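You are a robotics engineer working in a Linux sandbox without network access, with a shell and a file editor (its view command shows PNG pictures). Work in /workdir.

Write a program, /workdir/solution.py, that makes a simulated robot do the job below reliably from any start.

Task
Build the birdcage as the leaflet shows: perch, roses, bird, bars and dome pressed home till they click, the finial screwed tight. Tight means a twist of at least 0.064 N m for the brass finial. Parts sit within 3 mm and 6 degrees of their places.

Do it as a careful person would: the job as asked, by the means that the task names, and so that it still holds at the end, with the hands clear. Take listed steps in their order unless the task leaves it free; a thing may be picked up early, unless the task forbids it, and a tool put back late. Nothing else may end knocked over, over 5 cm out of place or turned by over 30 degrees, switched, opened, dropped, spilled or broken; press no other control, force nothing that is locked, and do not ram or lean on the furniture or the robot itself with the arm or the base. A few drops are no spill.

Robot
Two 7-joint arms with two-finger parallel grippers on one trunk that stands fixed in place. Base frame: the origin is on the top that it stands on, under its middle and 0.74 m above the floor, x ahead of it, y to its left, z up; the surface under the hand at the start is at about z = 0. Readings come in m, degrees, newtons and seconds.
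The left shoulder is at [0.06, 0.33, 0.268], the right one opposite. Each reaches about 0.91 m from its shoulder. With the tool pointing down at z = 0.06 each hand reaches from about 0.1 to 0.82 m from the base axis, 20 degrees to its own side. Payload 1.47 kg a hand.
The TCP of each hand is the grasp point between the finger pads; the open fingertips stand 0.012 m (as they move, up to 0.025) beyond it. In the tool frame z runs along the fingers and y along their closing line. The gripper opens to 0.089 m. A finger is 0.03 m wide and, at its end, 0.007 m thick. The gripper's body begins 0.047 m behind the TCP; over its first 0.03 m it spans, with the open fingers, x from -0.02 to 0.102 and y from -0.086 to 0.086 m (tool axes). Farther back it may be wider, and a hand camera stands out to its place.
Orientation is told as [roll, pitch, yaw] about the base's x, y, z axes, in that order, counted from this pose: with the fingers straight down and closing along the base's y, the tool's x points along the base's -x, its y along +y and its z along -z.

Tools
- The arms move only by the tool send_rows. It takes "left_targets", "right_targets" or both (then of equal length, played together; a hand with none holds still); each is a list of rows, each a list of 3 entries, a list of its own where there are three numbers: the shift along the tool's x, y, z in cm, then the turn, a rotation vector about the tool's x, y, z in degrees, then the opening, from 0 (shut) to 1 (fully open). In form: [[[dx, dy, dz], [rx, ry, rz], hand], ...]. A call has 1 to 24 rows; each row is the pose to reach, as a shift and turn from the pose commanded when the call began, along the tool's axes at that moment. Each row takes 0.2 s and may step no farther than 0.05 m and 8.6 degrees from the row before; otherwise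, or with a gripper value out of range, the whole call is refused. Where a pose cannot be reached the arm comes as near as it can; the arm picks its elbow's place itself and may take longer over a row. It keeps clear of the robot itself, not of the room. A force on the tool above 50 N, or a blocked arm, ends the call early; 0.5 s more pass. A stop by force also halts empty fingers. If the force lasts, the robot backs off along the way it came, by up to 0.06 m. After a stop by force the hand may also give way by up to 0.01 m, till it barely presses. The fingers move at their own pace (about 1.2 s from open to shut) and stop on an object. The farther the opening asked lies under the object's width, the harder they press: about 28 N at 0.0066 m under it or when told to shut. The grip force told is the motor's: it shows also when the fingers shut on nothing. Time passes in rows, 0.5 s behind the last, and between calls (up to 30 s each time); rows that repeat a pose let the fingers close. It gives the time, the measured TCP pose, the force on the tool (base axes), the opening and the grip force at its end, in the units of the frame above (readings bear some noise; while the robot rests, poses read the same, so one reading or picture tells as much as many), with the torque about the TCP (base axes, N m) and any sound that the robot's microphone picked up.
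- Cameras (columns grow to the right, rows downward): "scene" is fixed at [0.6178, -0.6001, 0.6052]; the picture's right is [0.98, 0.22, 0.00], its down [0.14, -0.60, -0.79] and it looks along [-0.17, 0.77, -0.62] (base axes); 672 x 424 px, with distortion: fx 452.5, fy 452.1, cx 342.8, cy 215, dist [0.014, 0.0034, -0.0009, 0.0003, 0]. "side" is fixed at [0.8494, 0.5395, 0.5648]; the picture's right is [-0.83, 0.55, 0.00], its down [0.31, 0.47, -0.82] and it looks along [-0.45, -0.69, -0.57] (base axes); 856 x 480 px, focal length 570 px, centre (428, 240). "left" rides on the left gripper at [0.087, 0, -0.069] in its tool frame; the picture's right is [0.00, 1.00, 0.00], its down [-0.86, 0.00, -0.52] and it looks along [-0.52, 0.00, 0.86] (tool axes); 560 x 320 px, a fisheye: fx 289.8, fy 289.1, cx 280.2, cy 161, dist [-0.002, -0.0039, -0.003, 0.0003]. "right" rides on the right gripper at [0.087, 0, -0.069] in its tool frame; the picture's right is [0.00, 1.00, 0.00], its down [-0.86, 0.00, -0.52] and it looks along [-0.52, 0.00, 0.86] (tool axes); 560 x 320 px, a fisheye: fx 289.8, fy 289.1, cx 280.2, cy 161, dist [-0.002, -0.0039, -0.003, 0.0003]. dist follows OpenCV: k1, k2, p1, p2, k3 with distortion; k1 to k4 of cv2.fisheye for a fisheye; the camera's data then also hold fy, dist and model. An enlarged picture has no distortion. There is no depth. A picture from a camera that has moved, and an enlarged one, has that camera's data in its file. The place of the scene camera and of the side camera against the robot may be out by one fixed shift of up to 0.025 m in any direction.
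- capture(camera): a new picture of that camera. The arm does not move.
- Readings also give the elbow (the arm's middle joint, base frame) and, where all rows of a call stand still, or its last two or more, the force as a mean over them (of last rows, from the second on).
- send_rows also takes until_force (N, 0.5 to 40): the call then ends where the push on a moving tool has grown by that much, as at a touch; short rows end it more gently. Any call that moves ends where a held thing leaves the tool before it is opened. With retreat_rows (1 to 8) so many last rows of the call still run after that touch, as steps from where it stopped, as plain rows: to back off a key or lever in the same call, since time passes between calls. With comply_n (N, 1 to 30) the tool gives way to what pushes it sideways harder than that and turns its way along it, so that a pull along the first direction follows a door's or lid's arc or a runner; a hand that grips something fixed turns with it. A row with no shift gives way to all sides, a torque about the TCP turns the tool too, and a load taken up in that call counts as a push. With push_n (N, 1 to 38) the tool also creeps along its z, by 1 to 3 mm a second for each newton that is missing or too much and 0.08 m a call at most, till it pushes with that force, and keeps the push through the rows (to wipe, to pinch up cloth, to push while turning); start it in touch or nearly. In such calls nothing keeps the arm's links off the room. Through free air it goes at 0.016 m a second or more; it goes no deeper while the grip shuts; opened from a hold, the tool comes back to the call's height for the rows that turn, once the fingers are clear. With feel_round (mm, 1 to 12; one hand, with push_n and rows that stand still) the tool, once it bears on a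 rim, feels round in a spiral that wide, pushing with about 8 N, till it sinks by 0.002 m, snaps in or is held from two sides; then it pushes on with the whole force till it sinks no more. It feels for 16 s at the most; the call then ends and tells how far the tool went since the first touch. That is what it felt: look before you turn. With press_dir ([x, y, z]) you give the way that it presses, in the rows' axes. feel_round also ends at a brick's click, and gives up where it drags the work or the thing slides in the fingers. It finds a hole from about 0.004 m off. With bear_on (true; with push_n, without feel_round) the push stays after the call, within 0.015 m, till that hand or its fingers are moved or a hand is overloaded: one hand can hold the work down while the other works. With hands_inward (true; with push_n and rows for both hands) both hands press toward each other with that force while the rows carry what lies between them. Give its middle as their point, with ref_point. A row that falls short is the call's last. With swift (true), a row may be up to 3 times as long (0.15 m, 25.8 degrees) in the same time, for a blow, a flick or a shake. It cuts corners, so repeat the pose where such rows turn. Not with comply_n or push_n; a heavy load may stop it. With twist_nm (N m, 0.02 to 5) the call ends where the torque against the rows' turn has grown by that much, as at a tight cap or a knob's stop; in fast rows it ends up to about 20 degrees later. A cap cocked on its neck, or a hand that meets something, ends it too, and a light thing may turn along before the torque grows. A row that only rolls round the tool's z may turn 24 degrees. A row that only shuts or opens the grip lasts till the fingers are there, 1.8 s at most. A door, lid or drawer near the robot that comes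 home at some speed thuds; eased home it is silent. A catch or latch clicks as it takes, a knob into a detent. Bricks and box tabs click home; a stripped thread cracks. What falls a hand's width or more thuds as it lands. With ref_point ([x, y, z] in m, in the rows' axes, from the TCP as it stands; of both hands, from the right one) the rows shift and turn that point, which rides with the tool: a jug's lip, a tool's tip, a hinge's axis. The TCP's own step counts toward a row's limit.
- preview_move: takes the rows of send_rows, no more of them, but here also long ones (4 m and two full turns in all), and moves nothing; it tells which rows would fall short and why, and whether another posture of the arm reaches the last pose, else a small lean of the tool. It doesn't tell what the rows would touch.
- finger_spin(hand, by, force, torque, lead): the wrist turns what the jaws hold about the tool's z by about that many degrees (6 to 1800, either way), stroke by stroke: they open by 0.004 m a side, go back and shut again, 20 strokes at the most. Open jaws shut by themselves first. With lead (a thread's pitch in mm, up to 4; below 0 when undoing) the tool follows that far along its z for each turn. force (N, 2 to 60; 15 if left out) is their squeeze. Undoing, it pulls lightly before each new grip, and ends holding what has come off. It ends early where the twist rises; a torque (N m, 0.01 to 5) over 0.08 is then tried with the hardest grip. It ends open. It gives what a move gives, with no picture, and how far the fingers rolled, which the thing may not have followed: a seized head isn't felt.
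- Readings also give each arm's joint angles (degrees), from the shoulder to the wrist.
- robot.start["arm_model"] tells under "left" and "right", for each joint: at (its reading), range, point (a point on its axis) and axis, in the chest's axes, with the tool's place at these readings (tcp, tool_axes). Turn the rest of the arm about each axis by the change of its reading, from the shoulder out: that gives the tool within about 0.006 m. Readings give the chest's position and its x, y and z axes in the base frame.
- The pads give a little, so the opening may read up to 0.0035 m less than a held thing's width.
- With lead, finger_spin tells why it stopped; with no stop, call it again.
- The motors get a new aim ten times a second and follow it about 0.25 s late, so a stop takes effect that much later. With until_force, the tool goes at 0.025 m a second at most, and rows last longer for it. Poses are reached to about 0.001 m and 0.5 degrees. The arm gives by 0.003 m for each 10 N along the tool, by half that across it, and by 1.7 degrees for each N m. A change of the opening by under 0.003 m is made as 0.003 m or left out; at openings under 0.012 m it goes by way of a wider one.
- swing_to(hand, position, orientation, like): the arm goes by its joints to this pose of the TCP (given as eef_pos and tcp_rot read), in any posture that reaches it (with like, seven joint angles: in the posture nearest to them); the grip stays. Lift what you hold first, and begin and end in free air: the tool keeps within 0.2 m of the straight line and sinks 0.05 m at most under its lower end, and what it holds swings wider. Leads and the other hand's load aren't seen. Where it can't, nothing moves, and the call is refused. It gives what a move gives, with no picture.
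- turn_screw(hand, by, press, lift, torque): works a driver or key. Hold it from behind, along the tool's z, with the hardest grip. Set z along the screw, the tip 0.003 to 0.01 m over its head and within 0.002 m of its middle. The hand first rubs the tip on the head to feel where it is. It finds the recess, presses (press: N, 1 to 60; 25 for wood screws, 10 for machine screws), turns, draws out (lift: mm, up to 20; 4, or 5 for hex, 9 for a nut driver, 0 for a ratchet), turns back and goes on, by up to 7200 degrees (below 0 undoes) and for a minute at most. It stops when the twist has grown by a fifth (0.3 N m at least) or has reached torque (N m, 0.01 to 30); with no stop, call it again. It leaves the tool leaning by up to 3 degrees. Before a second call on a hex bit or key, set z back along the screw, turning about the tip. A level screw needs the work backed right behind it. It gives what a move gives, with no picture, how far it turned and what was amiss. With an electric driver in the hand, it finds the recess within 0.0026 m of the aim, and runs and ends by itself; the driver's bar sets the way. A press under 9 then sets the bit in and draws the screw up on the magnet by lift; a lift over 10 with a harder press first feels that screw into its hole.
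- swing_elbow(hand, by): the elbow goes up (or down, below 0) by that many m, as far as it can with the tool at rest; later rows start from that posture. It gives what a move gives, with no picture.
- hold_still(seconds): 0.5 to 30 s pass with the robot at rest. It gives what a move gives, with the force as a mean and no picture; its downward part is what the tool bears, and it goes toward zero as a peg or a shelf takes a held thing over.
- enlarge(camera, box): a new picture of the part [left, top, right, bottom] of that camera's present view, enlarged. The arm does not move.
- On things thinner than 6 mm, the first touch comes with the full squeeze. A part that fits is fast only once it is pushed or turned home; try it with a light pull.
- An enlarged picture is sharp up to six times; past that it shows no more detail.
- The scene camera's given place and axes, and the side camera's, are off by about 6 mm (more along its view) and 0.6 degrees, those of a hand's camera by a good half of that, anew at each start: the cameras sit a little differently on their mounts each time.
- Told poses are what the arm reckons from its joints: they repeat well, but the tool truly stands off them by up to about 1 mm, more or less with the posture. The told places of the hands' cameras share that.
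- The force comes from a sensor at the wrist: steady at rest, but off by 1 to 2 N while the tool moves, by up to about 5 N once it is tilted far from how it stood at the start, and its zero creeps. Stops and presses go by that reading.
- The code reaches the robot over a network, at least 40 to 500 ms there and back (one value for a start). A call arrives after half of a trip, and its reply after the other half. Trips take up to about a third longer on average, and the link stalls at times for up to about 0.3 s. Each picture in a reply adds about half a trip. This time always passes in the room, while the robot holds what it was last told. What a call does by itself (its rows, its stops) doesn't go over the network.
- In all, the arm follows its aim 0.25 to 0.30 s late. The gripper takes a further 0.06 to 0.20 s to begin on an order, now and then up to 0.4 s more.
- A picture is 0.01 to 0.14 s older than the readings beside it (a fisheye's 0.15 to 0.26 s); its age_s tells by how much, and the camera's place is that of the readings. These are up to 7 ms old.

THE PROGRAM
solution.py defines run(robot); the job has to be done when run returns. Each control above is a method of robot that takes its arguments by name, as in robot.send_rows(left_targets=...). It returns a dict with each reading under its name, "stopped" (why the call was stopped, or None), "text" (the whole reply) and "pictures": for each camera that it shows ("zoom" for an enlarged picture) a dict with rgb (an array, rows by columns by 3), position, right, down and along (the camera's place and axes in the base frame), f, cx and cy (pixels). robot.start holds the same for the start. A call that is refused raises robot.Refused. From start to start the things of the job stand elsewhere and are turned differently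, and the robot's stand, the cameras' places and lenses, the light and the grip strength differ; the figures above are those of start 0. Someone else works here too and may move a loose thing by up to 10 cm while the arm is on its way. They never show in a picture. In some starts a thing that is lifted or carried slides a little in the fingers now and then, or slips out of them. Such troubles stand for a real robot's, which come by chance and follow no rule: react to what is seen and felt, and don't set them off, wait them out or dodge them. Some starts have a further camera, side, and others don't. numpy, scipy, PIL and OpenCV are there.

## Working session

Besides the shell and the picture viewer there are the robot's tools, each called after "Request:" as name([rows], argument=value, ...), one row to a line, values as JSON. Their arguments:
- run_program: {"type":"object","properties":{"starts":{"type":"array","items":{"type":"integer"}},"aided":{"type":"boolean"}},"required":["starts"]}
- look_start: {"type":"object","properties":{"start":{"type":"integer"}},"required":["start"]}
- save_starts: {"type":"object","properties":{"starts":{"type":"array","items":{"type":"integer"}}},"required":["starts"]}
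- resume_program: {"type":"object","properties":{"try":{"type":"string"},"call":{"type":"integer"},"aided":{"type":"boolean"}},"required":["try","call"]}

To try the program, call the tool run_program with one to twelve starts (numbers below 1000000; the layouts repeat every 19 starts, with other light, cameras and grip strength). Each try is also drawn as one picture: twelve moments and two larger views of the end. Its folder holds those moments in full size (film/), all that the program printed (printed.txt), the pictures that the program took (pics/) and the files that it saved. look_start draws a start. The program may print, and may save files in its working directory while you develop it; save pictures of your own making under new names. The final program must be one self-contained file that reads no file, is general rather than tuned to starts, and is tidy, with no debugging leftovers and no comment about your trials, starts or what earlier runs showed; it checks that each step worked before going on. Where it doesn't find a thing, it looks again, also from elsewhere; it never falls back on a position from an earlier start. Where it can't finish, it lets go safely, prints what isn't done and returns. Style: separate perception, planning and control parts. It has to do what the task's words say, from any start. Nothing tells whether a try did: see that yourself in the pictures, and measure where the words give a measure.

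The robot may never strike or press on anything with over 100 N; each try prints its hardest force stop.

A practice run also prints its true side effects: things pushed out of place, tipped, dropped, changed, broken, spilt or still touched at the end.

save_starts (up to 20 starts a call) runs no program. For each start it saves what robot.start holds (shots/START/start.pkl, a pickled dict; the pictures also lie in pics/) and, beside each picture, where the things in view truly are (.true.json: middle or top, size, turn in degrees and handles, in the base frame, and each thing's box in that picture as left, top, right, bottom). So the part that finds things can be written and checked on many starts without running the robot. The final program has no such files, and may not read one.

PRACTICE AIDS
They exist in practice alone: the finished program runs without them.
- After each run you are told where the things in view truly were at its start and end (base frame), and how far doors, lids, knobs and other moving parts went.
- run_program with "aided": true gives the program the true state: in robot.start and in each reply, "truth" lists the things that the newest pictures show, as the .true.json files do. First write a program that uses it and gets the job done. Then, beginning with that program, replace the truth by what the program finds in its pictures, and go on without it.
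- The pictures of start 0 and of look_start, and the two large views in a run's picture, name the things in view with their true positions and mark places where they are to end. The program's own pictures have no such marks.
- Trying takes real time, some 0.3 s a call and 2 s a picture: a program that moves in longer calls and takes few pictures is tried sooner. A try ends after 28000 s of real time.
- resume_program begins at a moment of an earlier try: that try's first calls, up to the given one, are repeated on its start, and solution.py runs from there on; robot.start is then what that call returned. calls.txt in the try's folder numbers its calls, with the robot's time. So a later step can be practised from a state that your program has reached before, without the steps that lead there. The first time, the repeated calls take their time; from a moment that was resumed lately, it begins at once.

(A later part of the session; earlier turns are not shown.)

```bash
cd /workdir && cat src/g_job.py
```

```text
# ======================================================================================================
# The job
# ======================================================================================================

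STEPS = [(kind, pose(turn(Z, 90 if kind is bird else 0), np.array(seat) * MM)) for kind, seats in (
    (perch, [ORIGIN]), (rose, ROSE_HOLES), (bird, [41 * Z]), (bar, BAR_HOLES), (ring, [100 * Z]), (dome, [109 * Z]),
    (finial, [171 * Z])) for seat in seats]
PECKS = [ORIGIN] * 2 + [radius * MM * heading(angle) for radius in (0.6, 1.3) for angle in (0, 180, 60, 240, 120, 300)]
OUTLOOKS = (0.43, 0), (0.46, -0.05), (0.38, 0.04)      # the x and the sideways shift of one survey after another
ATTEMPTS = 9
TOUCH = 3.0               # N
HOVER = 25 * MM
STROKE = 270              # degrees of the wrist's roll for one grip on the finial
PITCH = 1 * MM
TIGHT = 0.12              # N m; well above the 0.064 asked for, as the torque reads up to 0.02 off


def on_stud(hand, goal):
    """Whether a hand holds the finial on its stud, where lifting it would take the dome along."""
    return hand.load.kind is finial and np.linalg.norm((hand.pose @ hand.load.place - goal)[:3, 3]) < 12 * MM


class Builder:
    def __init__(self, robot):
        self.link = Link(robot)
        self.hands = [Hand(self.link, name) for name in ('left', 'right')]
        self.scene = Scene()
        self.plan = Planner(self.scene, self.hands)
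        self.outlooks = itertools.cycle(OUTLOOKS)
        self.fallen = set()             # the kinds of the parts that have slipped out of the fingers
        self.ring_overturned = False    # whether the ring is thought to lie with its top face down

    def holder(self):
        return next((hand for hand in self.hands if hand.load), None)

    # Getting about

    def travel(self, hand, tool):
        """Takes a hand to a pose, if need be by way of its resting place."""
        def went(aim):
            for above, beyond, joints in self.plan.routes(hand, aim):
                note('route', hand.name, above[:3, 3], beyond[:3, 3], aim[:3, 3], np.degrees(joints).round())
                hand.move(above)
                if hand.swing(beyond, joints):
                    hand.move(aim)
                    return True
            return False

        if tool is None:
            raise Mishap(f'the {hand.name} hand has no room')
        if not (went(tool) or went(self.plan.rest(hand)) and went(tool)):
            raise Mishap(f'the {hand.name} hand has no way to its aim')

    def park(self, hand):
        if np.linalg.norm((hand.pose - self.plan.rest(hand))[:3, 3]) > 0.03:
            self.travel(hand, self.plan.rest(hand))

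    def set_fingers(self, hand, opening):
        """Moves the empty fingers, at the hand's resting place if they could touch something where they are."""
        room = self.plan.room_for(hand)
        if min(room.gripper_gap(hand.pose, round(width, 3)) for width in np.linspace(hand.opening, opening, 6)) < 0.01:
            self.park(hand)
        hand.grip(opening)

    def work_with(self, hand, tool):
        self.park(self.plan.other(hand))
        self.travel(hand, tool)

    # Looking

    def scan(self):
        """For each hand, wide and enlarged views of its half of the table from straight above."""
        views, (x, aside) = {hand: [] for hand in self.hands}, next(self.outlooks)
        for hand, y in itertools.product(self.hands, np.add((0.07, 0.22, 0.4), aside)):
            if not hand.load and hand.asked < FULL_OPENING:
                self.set_fingers(hand, FULL_OPENING)
            self.work_with(hand, camera_aimed(hand, np.array([x, hand.arm.side * y, 0]), 0.37, -Z, hand.arm.side * Y))
            views[hand].append(hand.look())
            views[hand] += [hand.enlarge(hand.lens.size * (column, 0.45), hand.lens.size[0] / 6) for column in (0.37, 0.63)]
        return views

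    def calibrate(self, hand):
        """Finds how a hand's camera sits on it, from three views of the plinth between which only the wrist rolls."""
        centre, views = np.r_[self.scene.plinth.place[:2, 3], PLINTH_TOP], []
        self.work_with(hand, fingers_down(centre + 0.22 * Z, 40 * hand.arm.side))
        hand.shift(-0.078 * Z)
        for yaw in (40, 140, 240):
            self.travel(hand, fingers_down(centre + 0.142 * Z, yaw * hand.arm.side))
            views.append(hand.look_at(centre, 0.14))
        hand.shift(0.078 * Z)
        result = fit(HOLES, pose(axes(Z, self.scene.plinth.place[:3, 0]), centre), views,
                     spread((5, 5, 0.05), (0.2, 0.2, 3)), 12 * MM, camera_leeway=spread(4, 0.5))
        views = [replace(view, camera=view.camera @ result.camera_error) for view in views]
        self.scene.plinth.place = self.scene.cage_turned(result.place, views, 45)
        note('calibrate', hand.name, result.score, result.place[:3, 3], twist_to(np.eye(4), result.camera_error) / spread(1, 1),
             views=views, shape=HOLES, place=self.scene.plinth.place)
        if result.score < 0.7:
            raise Mishap('the plinth is not where it was seen')
        hand.eye, hand.calibrated = hand.eye @ result.camera_error, True
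        return result.camera_error

    def survey(self):
        views = self.scan()
        everything = sum(views.values(), [])
        if self.scene.plinth is None:
            self.scene.read_fixtures(everything)
        if not self.scene.read_plinth(everything):
            raise Mishap('the plinth is not to be seen')
        for hand in reversed(self.hands):
            if not hand.calibrated:
                error = self.calibrate(hand)
                for view in views[hand]:
                    view.camera = view.camera @ error
                self.scene.read_fixtures(everything)
        placed = [thing.kind for thing in self.scene.built + [hand.load for hand in self.hands if hand.load]]
        self.scene.read_things(everything, {kind: kind.count - placed.count(kind) for kind, _ in STEPS},
                               Thing(*STEPS[len(self.scene.built)]))
        self.scene.known = True
        note('survey', scene=self.scene, views=everything)

    def inspect(self, hand, thing, views):
        """Adds the hand's view of a loose thing to the views, and sets the thing's place by them."""
        views.append(hand.look_at(thing.middle, 2 * thing.kind.shape.radius + 0.035))
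        self.scene.known = self.scene.refit(thing, views) if len(views) > 1 else self.scene.find_again(thing, views[0])
        note('inspect', thing.kind.name, self.scene.known, thing.score, thing.middle, thing.place[:3, 2],
             views=views, shape=thing.kind.shape, place=thing.place)
        if not self.scene.known:
            raise Mishap(f'the {thing.kind.name} is not where it was seen')

    def gauge(self, hand):
        """Measures how the load sits in the fingers, from three sides with the other hand's camera."""
        load, watcher, views = hand.load, self.plan.other(hand), []
        if load.kind in (ring, dome):
            views = [hand.look_at(carry(hand.pose, load.middle), 0.15).relative_to(hand.pose)]
            result = fit_round(load.kind.shape, load.place, views, spread(3, 4), 6 * MM)
            if result.score < 0.5:
                result = max(result, fit_swung(load.kind.shape, load.place, views), key=lambda fit: fit.score)
        else:
            self.park(watcher)
            watcher.grip(FULL_OPENING)
            showing = self.plan.gauging(hand)
            if showing is None:
                raise Mishap(f'there is no room to look at the {load.kind.name}')
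            _, shown, watching = showing
            self.work_with(hand, shown[0])
            self.travel(watcher, watching)
            for tool in shown:
                self.travel(hand, tool)
                view = watcher.look_at(carry(hand.pose, load.middle), 2 * load.kind.shape.radius + 0.02)
                views.append(view.behind(gripper_solids(hand.opening), hand.pose).relative_to(hand.pose))
            result = fit_held(load, views)
        note('gauge', load.kind.name, result.score, twist_to(load.place, result.place) / spread(1, 1),
             twist_to(np.eye(4), result.camera_error) / spread(1, 1),
             views=views, shape=load.kind.shape, place=result.place, error=result.camera_error)
        if result.score < 0.4:
            raise BadGrip(f'the {load.kind.name} is not to be made out in the fingers')
        load.place = result.place

    def sight(self, hand, tool):
        """Looks at the cage from two sides above a pose of the tool, and tells that pose anew by what it sees."""
        before, views, load, host = self.scene.plinth.place, [], hand.load, HOSTS[hand.load.kind]
        for post in self.plan.sighting(hand, shifted(tool, (load.kind.peg + HOVER) * Z)):
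            self.work_with(hand, post)
            view = hand.look_at(carry(before, host.middle), 0.15)
            views.append(view.behind(load.kind.shape.solids, hand.pose @ load.place))
        self.scene.known = self.scene.refit_cage(views, host)
        if not self.scene.known:
            raise Mishap('the cage is not where it was seen')
        return self.scene.plinth.place @ inverse(before) @ tool

    # Taking parts

    def reach(self, hand, tool):
        """Comes in along the fingers, stopping at a touch."""
        hand.move(backed(tool, (tool[:3, 3] - hand.aim[:3, 3]) @ tool[:3, 2]))
        if hand.move(backed(tool, 6 * MM), step=4 * MM, until_force=5) or hand.move(tool, step=1.5 * MM, until_force=4):
            short = (tool[:3, 3] - hand.pose[:3, 3]) @ tool[:3, 2]
            note('reach touched', short / MM, hand.push)
            if short > 4 * MM:
                raise Mishap(f'the {hand.name} hand met something on its way in')
            hand.move(backed(tool, short + MM))

    def withdraw(self, hand):
        aside, above = self.plan.withdrawal(hand)
        note('withdrawal', (aside - hand.aim)[:3, 3] / MM, (above - aside)[2, 3] / MM)
        hand.move(aside, step=0.01)
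        hand.move(above, step=5 * MM, until_force=8)

    def pick_up(self, kind, goal):
        sequel = self.plan.sequel(kind, goal)
        thing, pick = self.plan.choosing(kind, sequel)
        if thing is None:
            self.scene.known = False
            raise Mishap(f'no {kind.name} is to be seen')
        hand, views = pick.hand if pick else self.hands[int(thing.middle[1] < 0)], []
        self.set_fingers(hand, FULL_OPENING)
        for _ in range(1 if pick and kind is not rose else 2):
            self.work_with(hand, self.plan.viewpoint(hand, thing, unlike=pick.tool if pick and not views else hand.pose))
            self.inspect(hand, thing, views)
        for _ in range(3):
            pick, planned = self.plan.picking(thing, sequel)[1], thing.place
            if pick is None:
                break
            hand = pick.hand
            note('pick', hand.name, pick.grasp.rough or GRASPS[kind].index(pick.grasp), pick.grasp.fits, pick.tool[:3, 3], pick.tool[:3, 2], pick.opening)
            self.set_fingers(hand, pick.opening)
            self.work_with(hand, backed(pick.tool, STAND_OFF))
            self.inspect(hand, thing, views)
            tool = thing.place @ inverse(planned) @ pick.tool
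            if self.plan.still_good(pick, tool, thing):
                self.plan.in_vain.append(tool)
                self.reach(hand, tool)
                hand.grasp(kind, pick.grasp)
                self.plan.in_vain.clear()
                self.scene.loose.remove(thing)
                if not on_stud(hand, goal):
                    self.withdraw(hand)
                return hand
        thing.score = 0
        raise Mishap(f'there is no room to take the {kind.name}')

    def hand_over(self, giver, tool, pick):
        taker, kind = pick.hand, giver.load.kind
        self.set_fingers(taker, pick.opening)
        self.work_with(giver, tool)
        self.travel(taker, backed(pick.tool, STAND_OFF))
        planned, size = giver.load.place, 2 * kind.shape.radius + 0.025
        if kind is rose:
            views = [taker.look_at(carry(giver.pose, giver.load.middle), size).relative_to(giver.pose)]
            result = fit_rose([planned], views)
        else:
            views = [hand.look_at(carry(giver.pose, giver.load.middle), size).behind(gripper_solids(other.opening), other.pose)
                     .relative_to(giver.pose) for hand, other in ((giver, taker), (taker, giver))]
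            result = fit_swung(kind.shape, planned, views)
        note('handover', result.score, twist_to(planned, result.place) / spread(1, 1), views=views, shape=kind.shape,
             place=result.place)
        if result.score < 0.3:
            raise BadGrip(f'the {kind.name} is not to be made out in the fingers')
        self.reach(taker, giver.pose @ result.place @ inverse(giver.pose @ planned) @ pick.tool)
        taker.grasp(kind, pick.grasp, shared=True)
        giver.leave(5 * MM, STAND_OFF + 0.02)
        taker.firm_up()
        return taker

    def set_down(self, hand, place):
        thing, tool = Thing(hand.load.kind, place), place @ inverse(hand.load.place)
        self.work_with(hand, shifted(tool, 0.03 * Z))
        hand.move(shifted(tool, -3 * MM * Z), step=1.5 * MM, until_force=TOUCH)
        hand.move(shifted(hand.pose, MM * Z))
        hand.leave(4 * MM)
        self.scene.loose.append(thing)

    def take(self, kind, goal):
        """Tells the hand that ends up holding a part of this kind in a way in which it can be fitted."""
        for _ in range(4):
            hand = self.holder() or self.pick_up(kind, goal)
            if self.ring_overturned:
                hand.load.place, hand.held_by = hand.load.place @ OVERTURNED, replace(hand.held_by, fits=False)
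                self.ring_overturned = False
            if not hand.held_by.fits and not hand.held_by.rough:
                _, meeting = self.plan.handover(hand, kind, hand.load.place, hand.opening)
                hand = self.hand_over(hand, *meeting) if meeting else hand
            if hand.held_by.fits:
                return hand
            _, place = self.plan.setting_down(hand, kind, hand.load.place, hand.opening)
            if place is None:
                raise BadGrip(f'the {kind.name} cannot be set down the way it is held')
            self.set_down(hand, place)
        raise Mishap(f'the {kind.name} cannot be turned upright')

    # Fitting parts

    def touch_down(self, hand, tool):
        """Lowers the load, gently and half way at most, into the seat that it fills with the tool at this pose."""
        hand.move(shifted(tool, (hand.load.kind.peg + 3 * MM) * Z), step=8 * MM, rest=1)
        hand.tare()
        hand.move(shifted(tool, (hand.load.kind.peg - 6.5 * MM) * Z), step=MM, until_force=7)

    def enter(self, hand, tool):
        """Gets the load into its seat, trying the spots round about if it lands on the rim."""
        kind = hand.load.kind
        for peck in PECKS:
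            self.touch_down(hand, shifted(tool, peck))
            depth = kind.peg + tool[2, 3] - hand.pose[2, 3]
            note('peck', peck / MM, depth / MM, hand.push, (hand.pose - tool)[:3, 3] / MM)
            if depth > kind.entry or self.link.clicked:
                return
            hand.shift(4 * MM * Z)
        hand.shift(HOVER * Z)
        raise Mishap(f'the {kind.name} did not find its seat')

    def check_unturned(self, hand):
        """The dome enters its round seat any way round, so only a look tells if it has turned in the fingers."""
        before = hand.load.place
        self.gauge(hand)
        if angle_between(before[:3, 0], hand.load.place[:3, 0]) > 3:
            hand.shift((hand.load.kind.peg + HOVER) * Z, step=3 * MM)
            raise Mishap(f'the {hand.load.kind.name} has turned in the fingers')

    def snap(self, hand, tool, thing):
        """Presses the load home as this thing and lets go of it; the ring just comes to lie on the bars."""
        kind, self.link.clicked = thing.kind, False
        self.enter(hand, tool)
        if kind is dome:
            self.check_unturned(hand)
        with contextlib.suppress(Loss):
            hand.press(kind.force, tool[2, 3] - 5 * MM)
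        note('pressed', self.link.clicked, (hand.pose[:3, 3] - tool[:3, 3]) / MM)
        home = hand.pose[2, 3] < tool[2, 3] + 2.5 * MM if kind is ring else self.link.clicked
        if hand.load and not home and kind is not rose:
            hand.move(shifted(tool, (kind.peg + HOVER) * Z), step=3 * MM)
            if kind is dome and ring in self.fallen:      # the ring's faces look alike, but only one of them takes the dome
                self.scene.unbuild()
                self.ring_overturned = True
            raise BadGrip(f'the {kind.name} did not go home')
        hand.leave(3 * MM)
        if not home:
            self.tamp(hand, thing)

    def tamp(self, hand, thing):
        """Presses a thing that stands in its seat home with the shut fingers."""
        known, self.scene.known, tool = self.scene.known, False, self.plan.tamping(hand, thing)
        if tool is not None:
            self.set_fingers(hand, 0)
            self.travel(hand, shifted(tool, STAND_OFF * Z))
            hand.move(shifted(tool, (thing.kind.peg + 3 * MM) * Z), rest=1)
            hand.tare()
            hand.move(tool, step=MM, until_force=TOUCH)
            hand.press(thing.kind.force, tool[2, 3] - 4 * MM)
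            note('tamped', self.link.clicked, (hand.pose[:3, 3] - tool[:3, 3]) / MM)
            hand.shift(STAND_OFF * Z, step=0.01)
        if not self.link.clicked:
            raise Mishap(f'the {thing.kind.name} did not go home')
        self.scene.known = known

    def wind_back(self, hand, start, axis):
        """Rolls the open hand back to a pose. The arm creeps meanwhile, so before it nears anything it is set anew."""
        if self.plan.room_for(hand).links_gap(hand.arm, hand.joints) > 15 * MM:
            hand.roll(-turned_from(start, hand.aim), axis)
        else:
            hand.shift(2 * STAND_OFF * Z, step=0.01)
            self.travel(hand, shifted(start, 2 * STAND_OFF * Z))

    def screw(self, hand, lowest):
        """Screws the finial down stroke by stroke and tightens it, bearing on it so that the cage doesn't turn along."""
        start, grasp, seated = pose(hand.aim[:3, :3], hand.pose[:3, 3]), hand.held_by, False
        axis = carry(start, hand.load.place[:3, 3])
        note('start', (start[2, 3] - lowest) / MM, hand.push)
        for stroke in range(1, 13):
            hand.move(shifted(start, (hand.pose[2, 3] - start[2, 3] - 5 * MM) * Z), step=2 * MM)
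            if seated and hand.tighten(axis, TIGHT):
                hand.relax()
                hand.leave(3 * MM)
                return
            before = hand.pose[2, 3]
            seated = hand.roll(STROKE - turned_from(start, hand.aim), axis, twist_nm=0.07)
            note('stroke', stroke, seated, hand.push, (before - hand.pose[2, 3]) / MM, (hand.pose[2, 3] - lowest) / MM, np.degrees(hand.joints[6]))
            if stroke == 1 and not seated and before - hand.pose[2, 3] < 0.3 * PITCH:
                hand.shift((finial.peg + HOVER) * Z, step=3 * MM)
                raise Mishap('the finial did not catch its thread')
            hand.relax()
            hand.let_go(4 * MM)
            self.wind_back(hand, start, axis)
            height = max(start[2, 3] - stroke * STROKE / 360 * PITCH, lowest) + MM
            hand.move(shifted(start, (height - start[2, 3]) * Z), step=8 * MM)
            hand.tare()
            hand.grasp(finial, grasp)
        hand.leave(3 * MM)
        raise Mishap('the finial did not get tight')

    def screw_on(self, hand, tool):
        """Sets the finial on its stud, with the wrist rolled back, and screws it tight."""
        hand.move(shifted(tool, (finial.peg + HOVER) * Z))
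        hand.roll_back(STROKE / 2, carry(tool, hand.load.place[:3, 3]))
        self.touch_down(hand, shifted(hand.aim, -(finial.peg + HOVER) * Z))
        self.screw(hand, tool[2, 3])

    def screw_further(self, hand, goal):
        """Goes on with a finial that was grasped on its stud."""
        place, grasp = hand.pose @ hand.load.place, hand.held_by
        hand.let_go(4 * MM)
        hand.roll_back(STROKE / 2, place[:3, 3])
        hand.tare()
        hand.grasp(finial, grasp)
        self.screw(hand, hand.pose[2, 3] + goal[2, 3] - place[2, 3])

    def aim(self, hand, seat):
        """The pose of the tool at which its load is home, by a look at the load and one at the cage."""
        self.gauge(hand)
        _, tool = self.plan.seating(hand, hand.load.kind, hand.load.place, self.scene.plinth.place @ seat, hand.opening)
        if tool is None:
            raise BadGrip(f'there is no room to fit the {hand.load.kind.name}')
        tool = self.sight(hand, tool)
        note('ready', builder=self)
        return tool

    def fit_part(self, kind, seat):
        goal = self.scene.plinth.place @ seat
        hand = self.take(kind, goal)
        if on_stud(hand, goal):
            self.screw_further(hand, goal)
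        elif kind is finial:
            self.screw_on(hand, self.aim(hand, seat))
        else:
            self.snap(hand, self.aim(hand, seat), Thing(kind, self.scene.plinth.place @ seat))
        self.scene.built.append(Thing(kind, seat))

    # The job as a whole

    def draw_back(self):
        for hand in self.hands:
            clear = self.plan.way_out(hand)
            if clear is not None:
                note('way out', hand.name, (clear - hand.pose)[:3, 3] / MM)
                hand.aim = hand.pose
                hand.move(clear, step=5 * MM, until_force=8)

    def put_down(self):
        """Lowers what a hand may hold over a free spot, whichever way it sits in the fingers, and lets go of it there."""
        hand = self.holder()
        if hand:
            self.scene.known = False
            self.work_with(hand, self.plan.lowering(hand))
            hand.shift((BOARD_HEIGHT + fingertips(hand.opening) + 2 * MM - hand.aim[2, 3]) * Z, step=4 * MM, until_force=TOUCH)
            hand.leave(5 * MM, 0.12)

    def attempt(self, action, *arguments):
        """Tells whether an action worked, and prints what went wrong if it didn't."""
        try:
            action(*arguments)
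        except (Mishap, ValueError) as mishap:      # the latter comes from a picture or a plan with too little in it
            note(traceback.format_exc()[-1200:] if isinstance(mishap, ValueError) else '')
            print(f'{mishap}.'.capitalize())
            if isinstance(mishap, Loss):
                self.scene.known = False
                self.fallen.add(STEPS[len(self.scene.built)][0])
            if action != self.draw_back:
                self.attempt(self.draw_back)
            if isinstance(mishap, BadGrip):
                self.attempt(self.put_down)
            return False
        return True

    def next_step(self):
        note('step', len(self.scene.built), builder=self)
        if not self.scene.known:
            self.survey()
            note('step', len(self.scene.built), 'surveyed', builder=self)
        self.fit_part(*STEPS[len(self.scene.built)])

    def build(self):
        failures = [0] * len(STEPS)
        while (step := len(self.scene.built)) < len(STEPS) and failures[step] < ATTEMPTS:
            if not self.attempt(self.next_step):
                failures[step] += 1
                self.scene.known &= failures[step] % 2 == 1
                if failures[step] % 4 == 3:
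                    self.attempt(self.put_down)
        self.attempt(self.put_down)
        for hand in self.hands:
            self.attempt(self.park, hand)
        left = [kind.name for kind, _ in STEPS[len(self.scene.built):]]
        print(f'Not fitted: {", ".join(left)}.' if left else 'The birdcage is built.')


def run(robot):
    Builder(robot).build()
```

```bash
cd /workdir && cat src/f_control.py; cat dev/wrap.py
```

```text
# ======================================================================================================
# Control: moving, feeling and looking with one hand
# ======================================================================================================

NOMINAL_EYE = pose(axes((-0.517, 0, 0.856), Y), (0.087, 0, -0.068))
LEAST_GRIP_STEP = 3.05 * MM


class Mishap(Exception):
    """A step didn't work out."""


class Loss(Mishap):
    """A part has left the fingers."""


class BadGrip(Mishap):
    """A part is of no use the way it sits in the fingers."""


class Link:
    """The robot, its latest readings and what it has heard."""

    def __init__(self, robot):
        self.robot, self.readings, self.clicked = robot, robot.start, False

    def call(self, name, **arguments):
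        try:
            reply = getattr(self.robot, name)(**arguments)
        except self.robot.Refused as refusal:
            raise Mishap(f'{name} was refused: {refusal}') from refusal
        if 'left_eef_pos' in reply:
            self.readings = reply
        self.clicked |= any(line.startswith('heard') and ('snap' in line or 'click' in line)
                            for line in reply['text'].splitlines())
        return reply


class Hand:
    def __init__(self, link, name):
        self.link, self.name = link, name
        start = link.robot.start
        chest = pose(np.array(start['chest axes']).T, start['chest position'])
        self.arm = Arm(start['arm_model'][name], chest, 1 if name == 'left' else -1)
        self.aim = self.pose          # the pose last commanded, which the rows count from
        self.asked = self.opening     # the opening last commanded
        self.eye = NOMINAL_EYE        # the camera's pose in the tool's frame
        self.calibrated = False
        self.lens = self.cast = None
        self.load = None              # the thing in the fingers, with its place told in the tool's frame
        self.held_by = None           # the grasp that holds it
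        self.idle_force, self.idle_torque = np.zeros(3), 0.0

    def reading(self, name):
        return self.link.readings[f'{self.name}_{name}']

    @property
    def pose(self):
        turned = Rotation.from_euler('xyz', self.reading('tcp_rot'), degrees=True).as_matrix()
        return pose(turned @ FINGERS_DOWN, self.reading('eef_pos'))

    @property
    def joints(self):
        return np.radians(self.reading('joint angles'))

    @property
    def opening(self):
        return round(max(self.reading('grip_width'), 0), 3)

    @property
    def push(self):
        """The force on the tool beyond that in free air."""
        return self.reading('ft_force') - self.idle_force

    def holds(self):
        return self.reading('grip_width') > self.asked + 1.2 * MM

    def check_load(self):
        if self.load and not self.holds():
            lost, self.load = self.load, None
            raise Loss(f'the {lost.kind.name} slipped out of the fingers')

    def send(self, poses, **options):
        rows = []
        for target in poses:
            twist = twist_to(np.eye(4), inverse(self.aim) @ target)
            rows.append([(100 * twist[:3]).tolist(), np.degrees(twist[3:]).tolist(), min(float(self.asked / FULL_OPENING), 1)])
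        return self.link.call('send_rows', **{f'{self.name}_targets': rows}, **options)

    def move(self, target, step=0.025, rest=0, **stop):
        """Goes straight to a pose. With a stop (until_force or twist_nm) it tells whether that ended the move."""
        twist = twist_to(self.aim, target)
        if np.abs(twist).max() < 1e-6 and not rest:
            return False
        count = int(max(np.linalg.norm(twist[:3]) / step, np.degrees(np.linalg.norm(twist[3:])) / 6)) + 1
        poses = [between(self.aim, target, (index + 1) / count) for index in range(count)] + [target] * rest
        for first in range(0, len(poses), 24):
            rows = poses[first:first + 24]
            stopped = self.send(rows, **stop)['stopped']
            if stopped:
                way = rows[-1][:3, 3] - self.aim[:3, 3]
                share = (self.pose[:3, 3] - self.aim[:3, 3]) @ way / (way @ way + 1e-12)
                self.aim = between(self.aim, rows[-1], share) if 'until_force' in stop else self.pose
                self.check_load()
                if not stop:
                    raise Mishap(f'the {self.name} hand was stopped: {stopped}')
                return True
            self.aim = rows[-1]
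        self.check_load()
        return False

    def shift(self, shift, **options):
        return self.move(shifted(self.aim, shift), **options)

    def swing(self, tool, joints):
        """Goes to a pose by the joints, and tells whether the robot took the order."""
        if np.abs(twist_to(self.aim, tool)).max() < 1e-6:
            return True
        angles = Rotation.from_matrix(tool[:3, :3] @ FINGERS_DOWN).as_euler('xyz', degrees=True)
        try:
            stopped = self.link.call('swing_to', hand=self.name, position=tool[:3, 3].tolist(),
                                     orientation=angles.tolist(), like=np.degrees(joints).tolist())['stopped']
        except Mishap:
            note('refused')
            return False
        self.aim = self.pose if stopped else tool
        self.check_load()
        if stopped:
            raise Mishap(f'the {self.name} arm was stopped: {stopped}')
        return True

    def tare(self):
        self.idle_force, self.idle_torque = np.array(self.reading('ft_force')), self.reading('ft_torque')[2]

    def grip(self, opening):
        """Sets the opening, and waits for fingers that have not yet got there or met something."""
        self.asked = float(np.clip(opening, 0, FULL_OPENING))
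        self.send([self.aim])
        if self.opening < self.asked - 2 * MM or self.holds() and self.reading('gripper_force') < 2:
            note('grip waits', self.asked, self.reading('grip_width'), self.reading('gripper_force'))
            self.link.call('hold_still', seconds=0.7)

    def grip_lightly(self, first, enough):
        """Closes to an opening and, if it doesn't press with enough newtons there, on till it does with some 16.

        Fingers that barely touch a thing hunt and may overshoot, so a small step is made from clear of it.
        """
        asked = first
        while asked > first - 15 * MM:
            self.grip(asked)
            force = self.reading('gripper_force')
            note('grasp', asked, self.reading('grip_width'), force, self.push)
            if force > enough and self.holds():
                break
            step = max(17.5 - force, 4) / 4.2 * MM
            if step < LEAST_GRIP_STEP:
                self.grip(max(self.opening + 2 * MM, asked + LEAST_GRIP_STEP))
            asked -= step

    def firm_up(self):
        if self.reading('gripper_force') < 9:
            self.grip(self.asked - LEAST_GRIP_STEP)
            note('firmed', self.asked, self.reading('grip_width'), self.reading('gripper_force'))

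    def grasp(self, kind, grasp, shared=False):
        """Makes a grasp where the hand is: a light one on a rose's paper petals, the more so if it is held by the stem too."""
        opening = self.asked
        if kind is rose and grasp.width > 6 * MM:
            self.grip_lightly(grasp.width + (2 if grasp.rough else -4.7) * MM, 3 if shared else 13)
        else:
            self.grip(0)
            note('grasp', 0, self.reading('grip_width'), self.reading('gripper_force'), self.push)
        if not self.holds() or not grasp.rough and abs(self.opening - grasp.width) > max(3.5 * MM, 0.18 * grasp.width):
            self.grip(opening)
            raise Mishap(f'the fingers did not close on the {kind.name}')
        planned = inverse(self.pose) @ self.aim
        centred = shifted(planned, -carry(planned, fingertips(grasp.width) * Z)[1] * Y)
        self.load, self.held_by = Thing(kind, centred @ inverse(grasp.tool)), grasp

    def let_go(self, slack):
        self.load = None
        self.grip(self.opening + 2 * slack)

    def leave(self, slack, distance=STAND_OFF):
        """Lets go and backs off along the fingers."""
        self.let_go(slack)
        self.move(backed(self.aim, distance), step=0.01)

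    def press(self, most_force, lowest):
        """Pushes straight down, step by step, till a click, a force or a height."""
        line = self.pose
        inward = unit((self.arm.shoulder - line[:3, 3]) * (1, 1, 0))
        for _ in range(45):
            if self.link.clicked or self.push[2] > most_force or self.pose[2, 3] < lowest:
                break
            # Under load the arm yields away from its shoulder; each step makes up for that.
            step = 0.6 * twist_to(self.pose, line)
            step[:3] += 0.15 * MM * self.push + 0.5 * MM * inward * (self.push[2] > 2)
            step[2] = -MM
            self.move(twisted(self.aim, step, self.aim[:3, 3]), rest=1)
            note('press', self.push, twist_to(line, self.pose) * np.r_[[1000] * 3, [57.3] * 3])
        self.relax()

    def relax(self):
        self.move(self.pose, step=2 * MM)

    def roll(self, angle, axis, **stop):
        """Turns the tool clockwise, seen from above, about an upright axis. Tells whether a stop ended that."""
        count = int(abs(angle) / 100) + 1
        twist = np.r_[ORIGIN, -np.radians(angle / count) * Z]
        return any(self.move(twisted(self.aim, twist, axis), **stop) for _ in range(count))

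    def roll_back(self, angle, axis):
        """Turns the tool about an upright axis till the wrist stands this far before the middle of its range."""
        self.roll(-angle - self.arm.roll_sense * np.degrees(self.joints[6]), axis)

    def tighten(self, axis, torque):
        """Turns in small steps, and tells whether two of them running met this torque."""
        met = 0
        for _ in range(30):
            self.roll(2.5, axis)
            met = met + 1 if self.reading('ft_torque')[2] - self.idle_torque > torque else 0
            note('tighten', str(self.reading('ft_torque')), self.push, self.pose[:3, 3])
            if met == 2:
                break
        return met == 2

    def view(self, reply):
        data = next(iter(reply['pictures'].values()))
        if self.cast is None:
            self.cast = board_hue(data['rgb'])
        picture = Picture(data, board_hue(data['rgb'], self.cast))
        view = View(picture, self.pose @ self.eye, np.zeros(picture.size[::-1], np.uint8))
        return view.behind(gripper_solids(self.opening)[:8], self.pose, (0.5 if self.calibrated else 6) * MM)

    def look(self):
        """The whole picture of this hand's camera, taken once the arms are at rest."""
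        self.link.call('hold_still', seconds=0.5)
        view = self.view(self.link.call('capture', camera=self.name))
        self.lens = view.picture
        return view

    def enlarge(self, centre, half):
        half = np.clip(half, self.lens.size[0] / 12, self.lens.size[1] / 2 - 1)
        centre = np.clip(centre, half, self.lens.size - half)
        return self.view(self.link.call('enlarge', camera=self.name, box=np.r_[centre - half, centre + half].tolist()))

    def look_at(self, point, size):
        """An enlarged picture of what lies round a point, taken once the arms are at rest."""
        self.link.call('hold_still', seconds=0.5)
        local = carry(inverse(self.pose @ self.eye), point)
        return self.enlarge(self.lens.project(local[None])[0], self.lens.focal[0] * size / 2 / np.linalg.norm(local))


# ---------------------------------------------------------------- development wrapper
import base64, pickle, time, traceback, os
np.set_printoptions(precision=4, suppress=True, linewidth=200)
KINDS = {k.name: k for k in (plinth, ring, dome, bird, rose, finial, perch, bar, stand)}
_D = dict(calls=0, t=0.0, log=None, n=0, rec=[], truth={}, pics=0)


class _Stop(Exception):
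    pass


def _thing(t): return t and (t.kind.name, t.place, t.score)
def _unthing(t): return t and Thing(KINDS[t[0]], t[1], t[2])


def to_state(b):
    s = b.scene
    sc = {k: v for k, v in vars(s).items() if k not in ('loose', 'plinth', 'built')}
    hands = []
    for h in b.hands:
        d = {k: v for k, v in vars(h).items() if k not in ('link', 'arm', 'lens', 'load', 'held_by')}
        lens = h.lens and {k: getattr(h.lens, k) for k in ('size', 'focal', 'centre', 'fisheye')}
        hands.append((d, lens, _thing(h.load), h.load and vars(h.held_by)))
    return dict(scene=sc, loose=[_thing(t) for t in s.loose], plinth=_thing(s.plinth), built=[_thing(t) for t in s.built],
                hands=hands, start={k: v for k, v in _D['start'].items() if k not in ('pictures', 'truth')},
                readings={k: v for k, v in b.link.readings.items() if k not in ('pictures', 'truth')}, call=_D['calls'])


def from_state(b, st):
    s = b.scene
    vars(s).update(st['scene']); s.leaflet = (np.atleast_1d(s.leaflet[0]), *s.leaflet[1:])
    s.loose, s.plinth, s.built = [_unthing(t) for t in st['loose']], _unthing(st['plinth']), [_unthing(t) for t in st['built']]
    for h, (d, lens, load, held) in zip(b.hands, st['hands']):
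        vars(h).update(d)
        if lens:
            h.lens = Picture.__new__(Picture); vars(h.lens).update(lens)
        h.load, h.held_by = _unthing(load), held and Grasp(**held)
    b.link.readings = st['readings']


def _overlay(view, items, error=None):
    v = view if error is None else replace(view, camera=view.camera @ error)
    im = (255 * (v.picture.rgb[:, :, ::-1] / 255.) ** 0.7).astype(np.uint8).copy()
    im[v.hidden > 0] = im[v.hidden > 0] // 2 + np.uint8([60, 0, 0])
    for sh, pl in items:
        if v.picture.contains(v.project(carry(pl, sh.cloud))).any():
            for u in joined(outline(sh, pl, v))[1][::2]:
                cv2.circle(im, tuple(np.round(u * 16).astype(int)), 8, (0, 255, 0), -1, cv2.LINE_AA, 4)
    return im


def _packed(v):
    p = v.picture
    return dict(index=p.index, camera=v.camera, hidden=np.packbits(v.hidden > 0), shape=v.hidden.shape, cast=p.cast, data=p.data)


_picture_init = Picture.__init__


def _picture(self, data, cast):
    _picture_init(self, data, cast)
    self.rgb, self.index, self.cast = data['rgb'], data.get('index'), cast
    self.data = {k: v for k, v in data.items() if k != 'rgb'}


Picture.__init__ = _picture


def note(*a, views=None, shape=None, place=None, error=None, scene=None, builder=None, **extra):
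    if _D['log'] is None:
        return
    tag = ''
    if views is not None:
        _D['n'] += 1
        tag = f" [{_D['n']:03d}]"
        items = [(t.kind.shape, t.place) for t in scene.things()] if scene else [(shape, place)]
        ims = [_overlay(v, items, error) for v in (views[::3] if scene else views[-4:])]
        top = max(im.shape[0] for im in ims)
        ims = [cv2.copyMakeBorder(im, 0, top - im.shape[0], 0, 0, cv2.BORDER_CONSTANT) for im in ims]
        cv2.imwrite(f"n{_D['n']:03d}_{a[0]}.jpg", np.vstack([np.hstack(ims[:3]), np.hstack(ims[3:])]) if len(ims) == 6 else np.hstack(ims))
        pickle.dump(dict(views=[_packed(v) for v in views], place=place, error=error, text=a, truth=dict(_D['truth']),
                         state=to_state(_D['builder'])), open(f"n{_D['n']:03d}.pkl", 'wb'))
    text = ' '.join(f'{x:.4g}' if isinstance(x, float) else str(np.round(x, 2) if isinstance(x, np.ndarray) and np.abs(x).max() > 1.01 else x) for x in a)
    print(f"{_D['calls']:4d} {_D['t']:6.1f} {time.process_time():5.0f} {text}{tag}", file=_D['log'], flush=True)
    if scene:
        for t in scene.things():
            print('       ', t.kind.name, f'{t.score:.2f}', (t.middle / MM).round(1), t.place[:3, 2].round(2), file=_D['log'], flush=True)
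    if builder:
        pickle.dump(to_state(builder), open(f"state_{_D['calls']:04d}.pkl", 'wb'))
        if len(builder.scene.built) >= STOP_AT and builder.scene.known:
            raise _Stop


class _Robot:
    def __init__(self, robot, start):
        self._robot, self.start, self.Refused = robot, start, robot.Refused

    def __getattr__(self, name):
        def call(**k):
            _D['calls'] += 1
            r = getattr(self._robot, name)(**k)
            _D['t'] = r.get('time_s', _D['t'])
            for p in r.get('pictures', {}).values():
                _D['pics'] += 1
                p['index'] = _D['pics']
                cv2.imwrite(f"p{_D['pics']:03d}.png", p['rgb'][:, :, ::-1])
            if r.get('truth'):
                _D['truth'] = {i: t for i, t in enumerate(r['truth'])}
            heard = [l for l in r['text'].splitlines() if l.startswith('heard')]
            if heard or r.get('stopped') or name == 'finger_spin':
                note('   ', name, r.get('stopped'), heard, r['text'] if name == 'finger_spin' else '')
            return r
        return call


_print = print


def print(*a, **k):
    _print(*a, **k)
    if 'file' not in k:
        note('PRINT', *a)


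def run(robot):
    _D['log'] = open('log.txt', 'w')
    import faulthandler, resource
    faulthandler.enable(_D['log'])
    note('limits', resource.getrlimit(resource.RLIMIT_AS), resource.getrlimit(resource.RLIMIT_DATA), resource.getrlimit(resource.RLIMIT_CPU), cv2.__version__)
    state = RESUME and pickle.loads(base64.b64decode(RESUME))
    _D['start'] = state['start'] if state else robot.start
    _D['calls'] = state['call'] if state else 0
    b = _D['builder'] = Builder(_Robot(robot, _D['start']))
    if state:
        from_state(b, state)
    try:
        if 'experiment' in globals():
            experiment(b)
        else:
            b.build()
    except _Stop:
        pass
    except Exception:
        print(traceback.format_exc()[-1500:])
    print('built', len(b.scene.built), 'time', round(_D['t']), 'cpu', round(time.process_time()), 'MB', resource.getrusage(resource.RUSAGE_SELF).ru_maxrss // 1024)
```

```bash
cd /workdir && awk '$2>560 && $2<800' runs/057_start192/calls.txt | tr -s ' ' | awk '{printf "%s:%s:%s  ", $1,$2,$4}'; echo; ls runs/057_start192/pics | grep png | sort -n | awk -F_ '$1>250 && $1<520' | tr '\n' ' '; echo; f=$(ls runs/057_start192/pics/*.json | sort | sed -n 60p); echo $f; cat $f | head -c 900
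```

```text
336:561.7:swing_to  337:562.8:hold_still  338:562.8:enlarge  339:565.0:send_rows  340:567.6:send_rows  341:568.4:send_rows  342:569.4:send_rows  343:572.0:send_rows  344:573.0:send_rows  345:574.0:send_rows  346:575.0:send_rows  347:576.0:send_rows  348:577.0:send_rows  349:577.9:send_rows  350:578.9:send_rows  351:579.9:send_rows  352:580.9:send_rows  353:581.9:send_rows  354:582.9:send_rows  355:583.9:send_rows  356:585.5:send_rows  357:586.7:send_rows  358:588.3:send_rows  359:589.5:send_rows  360:591.0:swing_to  361:593.5:swing_to  362:594.6:hold_still  363:594.6:enlarge  364:596.6:send_rows  365:601.0:swing_to  366:602.1:hold_still  367:602.1:enlarge  368:603.1:send_rows  369:605.7:send_rows  370:607.3:send_rows  371:608.5:send_rows  372:610.1:send_rows  373:611.7:send_rows  374:613.8:send_rows  375:617.8:swing_to  376:621.2:swing_to  377:622.4:hold_still  378:622.4:enlarge  379:625.3:swing_to  380:626.4:hold_still  381:626.4:enlarge  382:629.4:swing_to  383:630.4:hold_still  384:630.5:enlarge  385:634.1:swing_to  386:636.9:swing_to  387:638.0:hold_still  388:638.0:enlarge  389:640.8:swing_to  390:641.8:hold_still  391:641.9:enlarge  392:644.0:send_rows  393:646.5:send_rows  394:647.5:send_rows  395:648.5:send_rows  396:649.5:send_rows  397:650.5:send_rows  398:651.5:send_rows  399:652.5:send_rows  400:653.5:send_rows  401:654.5:send_rows  402:655.5:send_rows  403:656.5:send_rows  404:657.4:send_rows  405:658.4:send_rows  406:659.4:send_rows  407:660.4:send_rows  408:661.4:send_rows  409:663.2:send_rows  410:664.4:send_rows  411:666.0:send_rows  412:667.2:send_rows  413:670.6:swing_to  414:673.1:swing_to  415:674.1:hold_still  416:674.2:enlarge  417:676.0:send_rows  418:679.2:swing_to  419:680.3:hold_still  420:680.3:enlarge  421:681.3:send_rows  422:683.9:send_rows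  423:685.3:send_rows  424:686.6:send_rows  425:688.3:send_rows  426:690.1:send_rows  427:693.3:swing_to  428:694.2:send_rows  429:697.7:swing_to  430:698.8:hold_still  431:698.9:enlarge  432:701.8:swing_to  433:702.9:hold_still  434:702.9:enlarge  435:705.8:swing_to  436:706.9:hold_still  437:707.0:enlarge  438:710.6:swing_to  439:713.3:swing_to  440:715.5:send_rows  441:716.5:hold_still  442:716.6:enlarge  443:719.3:swing_to  444:720.4:hold_still  445:720.5:enlarge  446:722.6:send_rows  447:725.2:send_rows  448:726.1:send_rows  449:727.1:send_rows  450:728.1:send_rows  451:729.1:send_rows  452:730.3:send_rows  453:731.3:send_rows  454:732.3:send_rows  455:733.3:send_rows  456:734.4:send_rows  457:735.5:send_rows  458:736.5:send_rows  459:737.5:send_rows  460:739.0:send_rows  461:740.2:send_rows  462:741.8:send_rows  463:744.0:send_rows  464:749.1:swing_to  465:750.2:hold_still  466:750.2:enlarge  467:752.2:send_rows  468:755.5:swing_to  469:756.5:hold_still  470:756.6:enlarge  471:757.6:send_rows  472:760.1:send_rows  473:761.5:send_rows  474:763.0:send_rows  475:764.6:send_rows  476:765.4:send_rows  477:768.6:swing_to  478:772.1:swing_to  479:773.2:hold_still  480:773.3:enlarge  481:776.2:swing_to  482:777.4:hold_still  483:777.4:enlarge  484:780.7:swing_to  485:782.8:send_rows  486:786.3:swing_to  487:789.8:swing_to  488:790.9:hold_still  489:790.9:capture  490:791.1:enlarge  491:791.2:enlarge  492:792.5:swing_to  493:793.5:hold_still  494:793.6:capture  495:793.7:enlarge  496:793.8:enlarge  497:795.2:swing_to  498:796.3:hold_still  499:796.3:capture  500:796.5:enlarge  501:796.6:enlarge  502:798.7:swing_to  
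251_zoom.png 256_zoom.png 259_zoom.png 264_zoom.png 268_zoom.png 283_zoom.png 286_zoom.png 290_zoom.png 303_zoom.png 309_zoom.png 312_zoom.png 316_zoom.png 320_zoom.png 335_zoom.png 339_zoom.png 350_zoom.png 352_zoom.png 365_zoom.png 368_zoom.png 371_zoom.png 375_zoom.png 378_zoom.png 404_zoom.png 409_zoom.png 420_zoom.png 423_zoom.png 427_zoom.png 431_zoom.png 434_zoom.png 460_zoom.png 464_zoom.png 476_zoom.png 479_zoom.png 482_zoom.png 487_zoom.png 490_zoom.png 512_zoom.png 516_zoom.png 
runs/057_start192/pics/1086_zoom.json
{"position": [0.6255, -0.3135, 0.1484], "right": [-0.6492, -0.7606, 0.009], "down": [-0.6177, 0.534, 0.5773], "along": [-0.4439, 0.3692, -0.8165], "f": 440.2, "cx": 92.0, "cy": 273.6, "age_s": 0.211}
```

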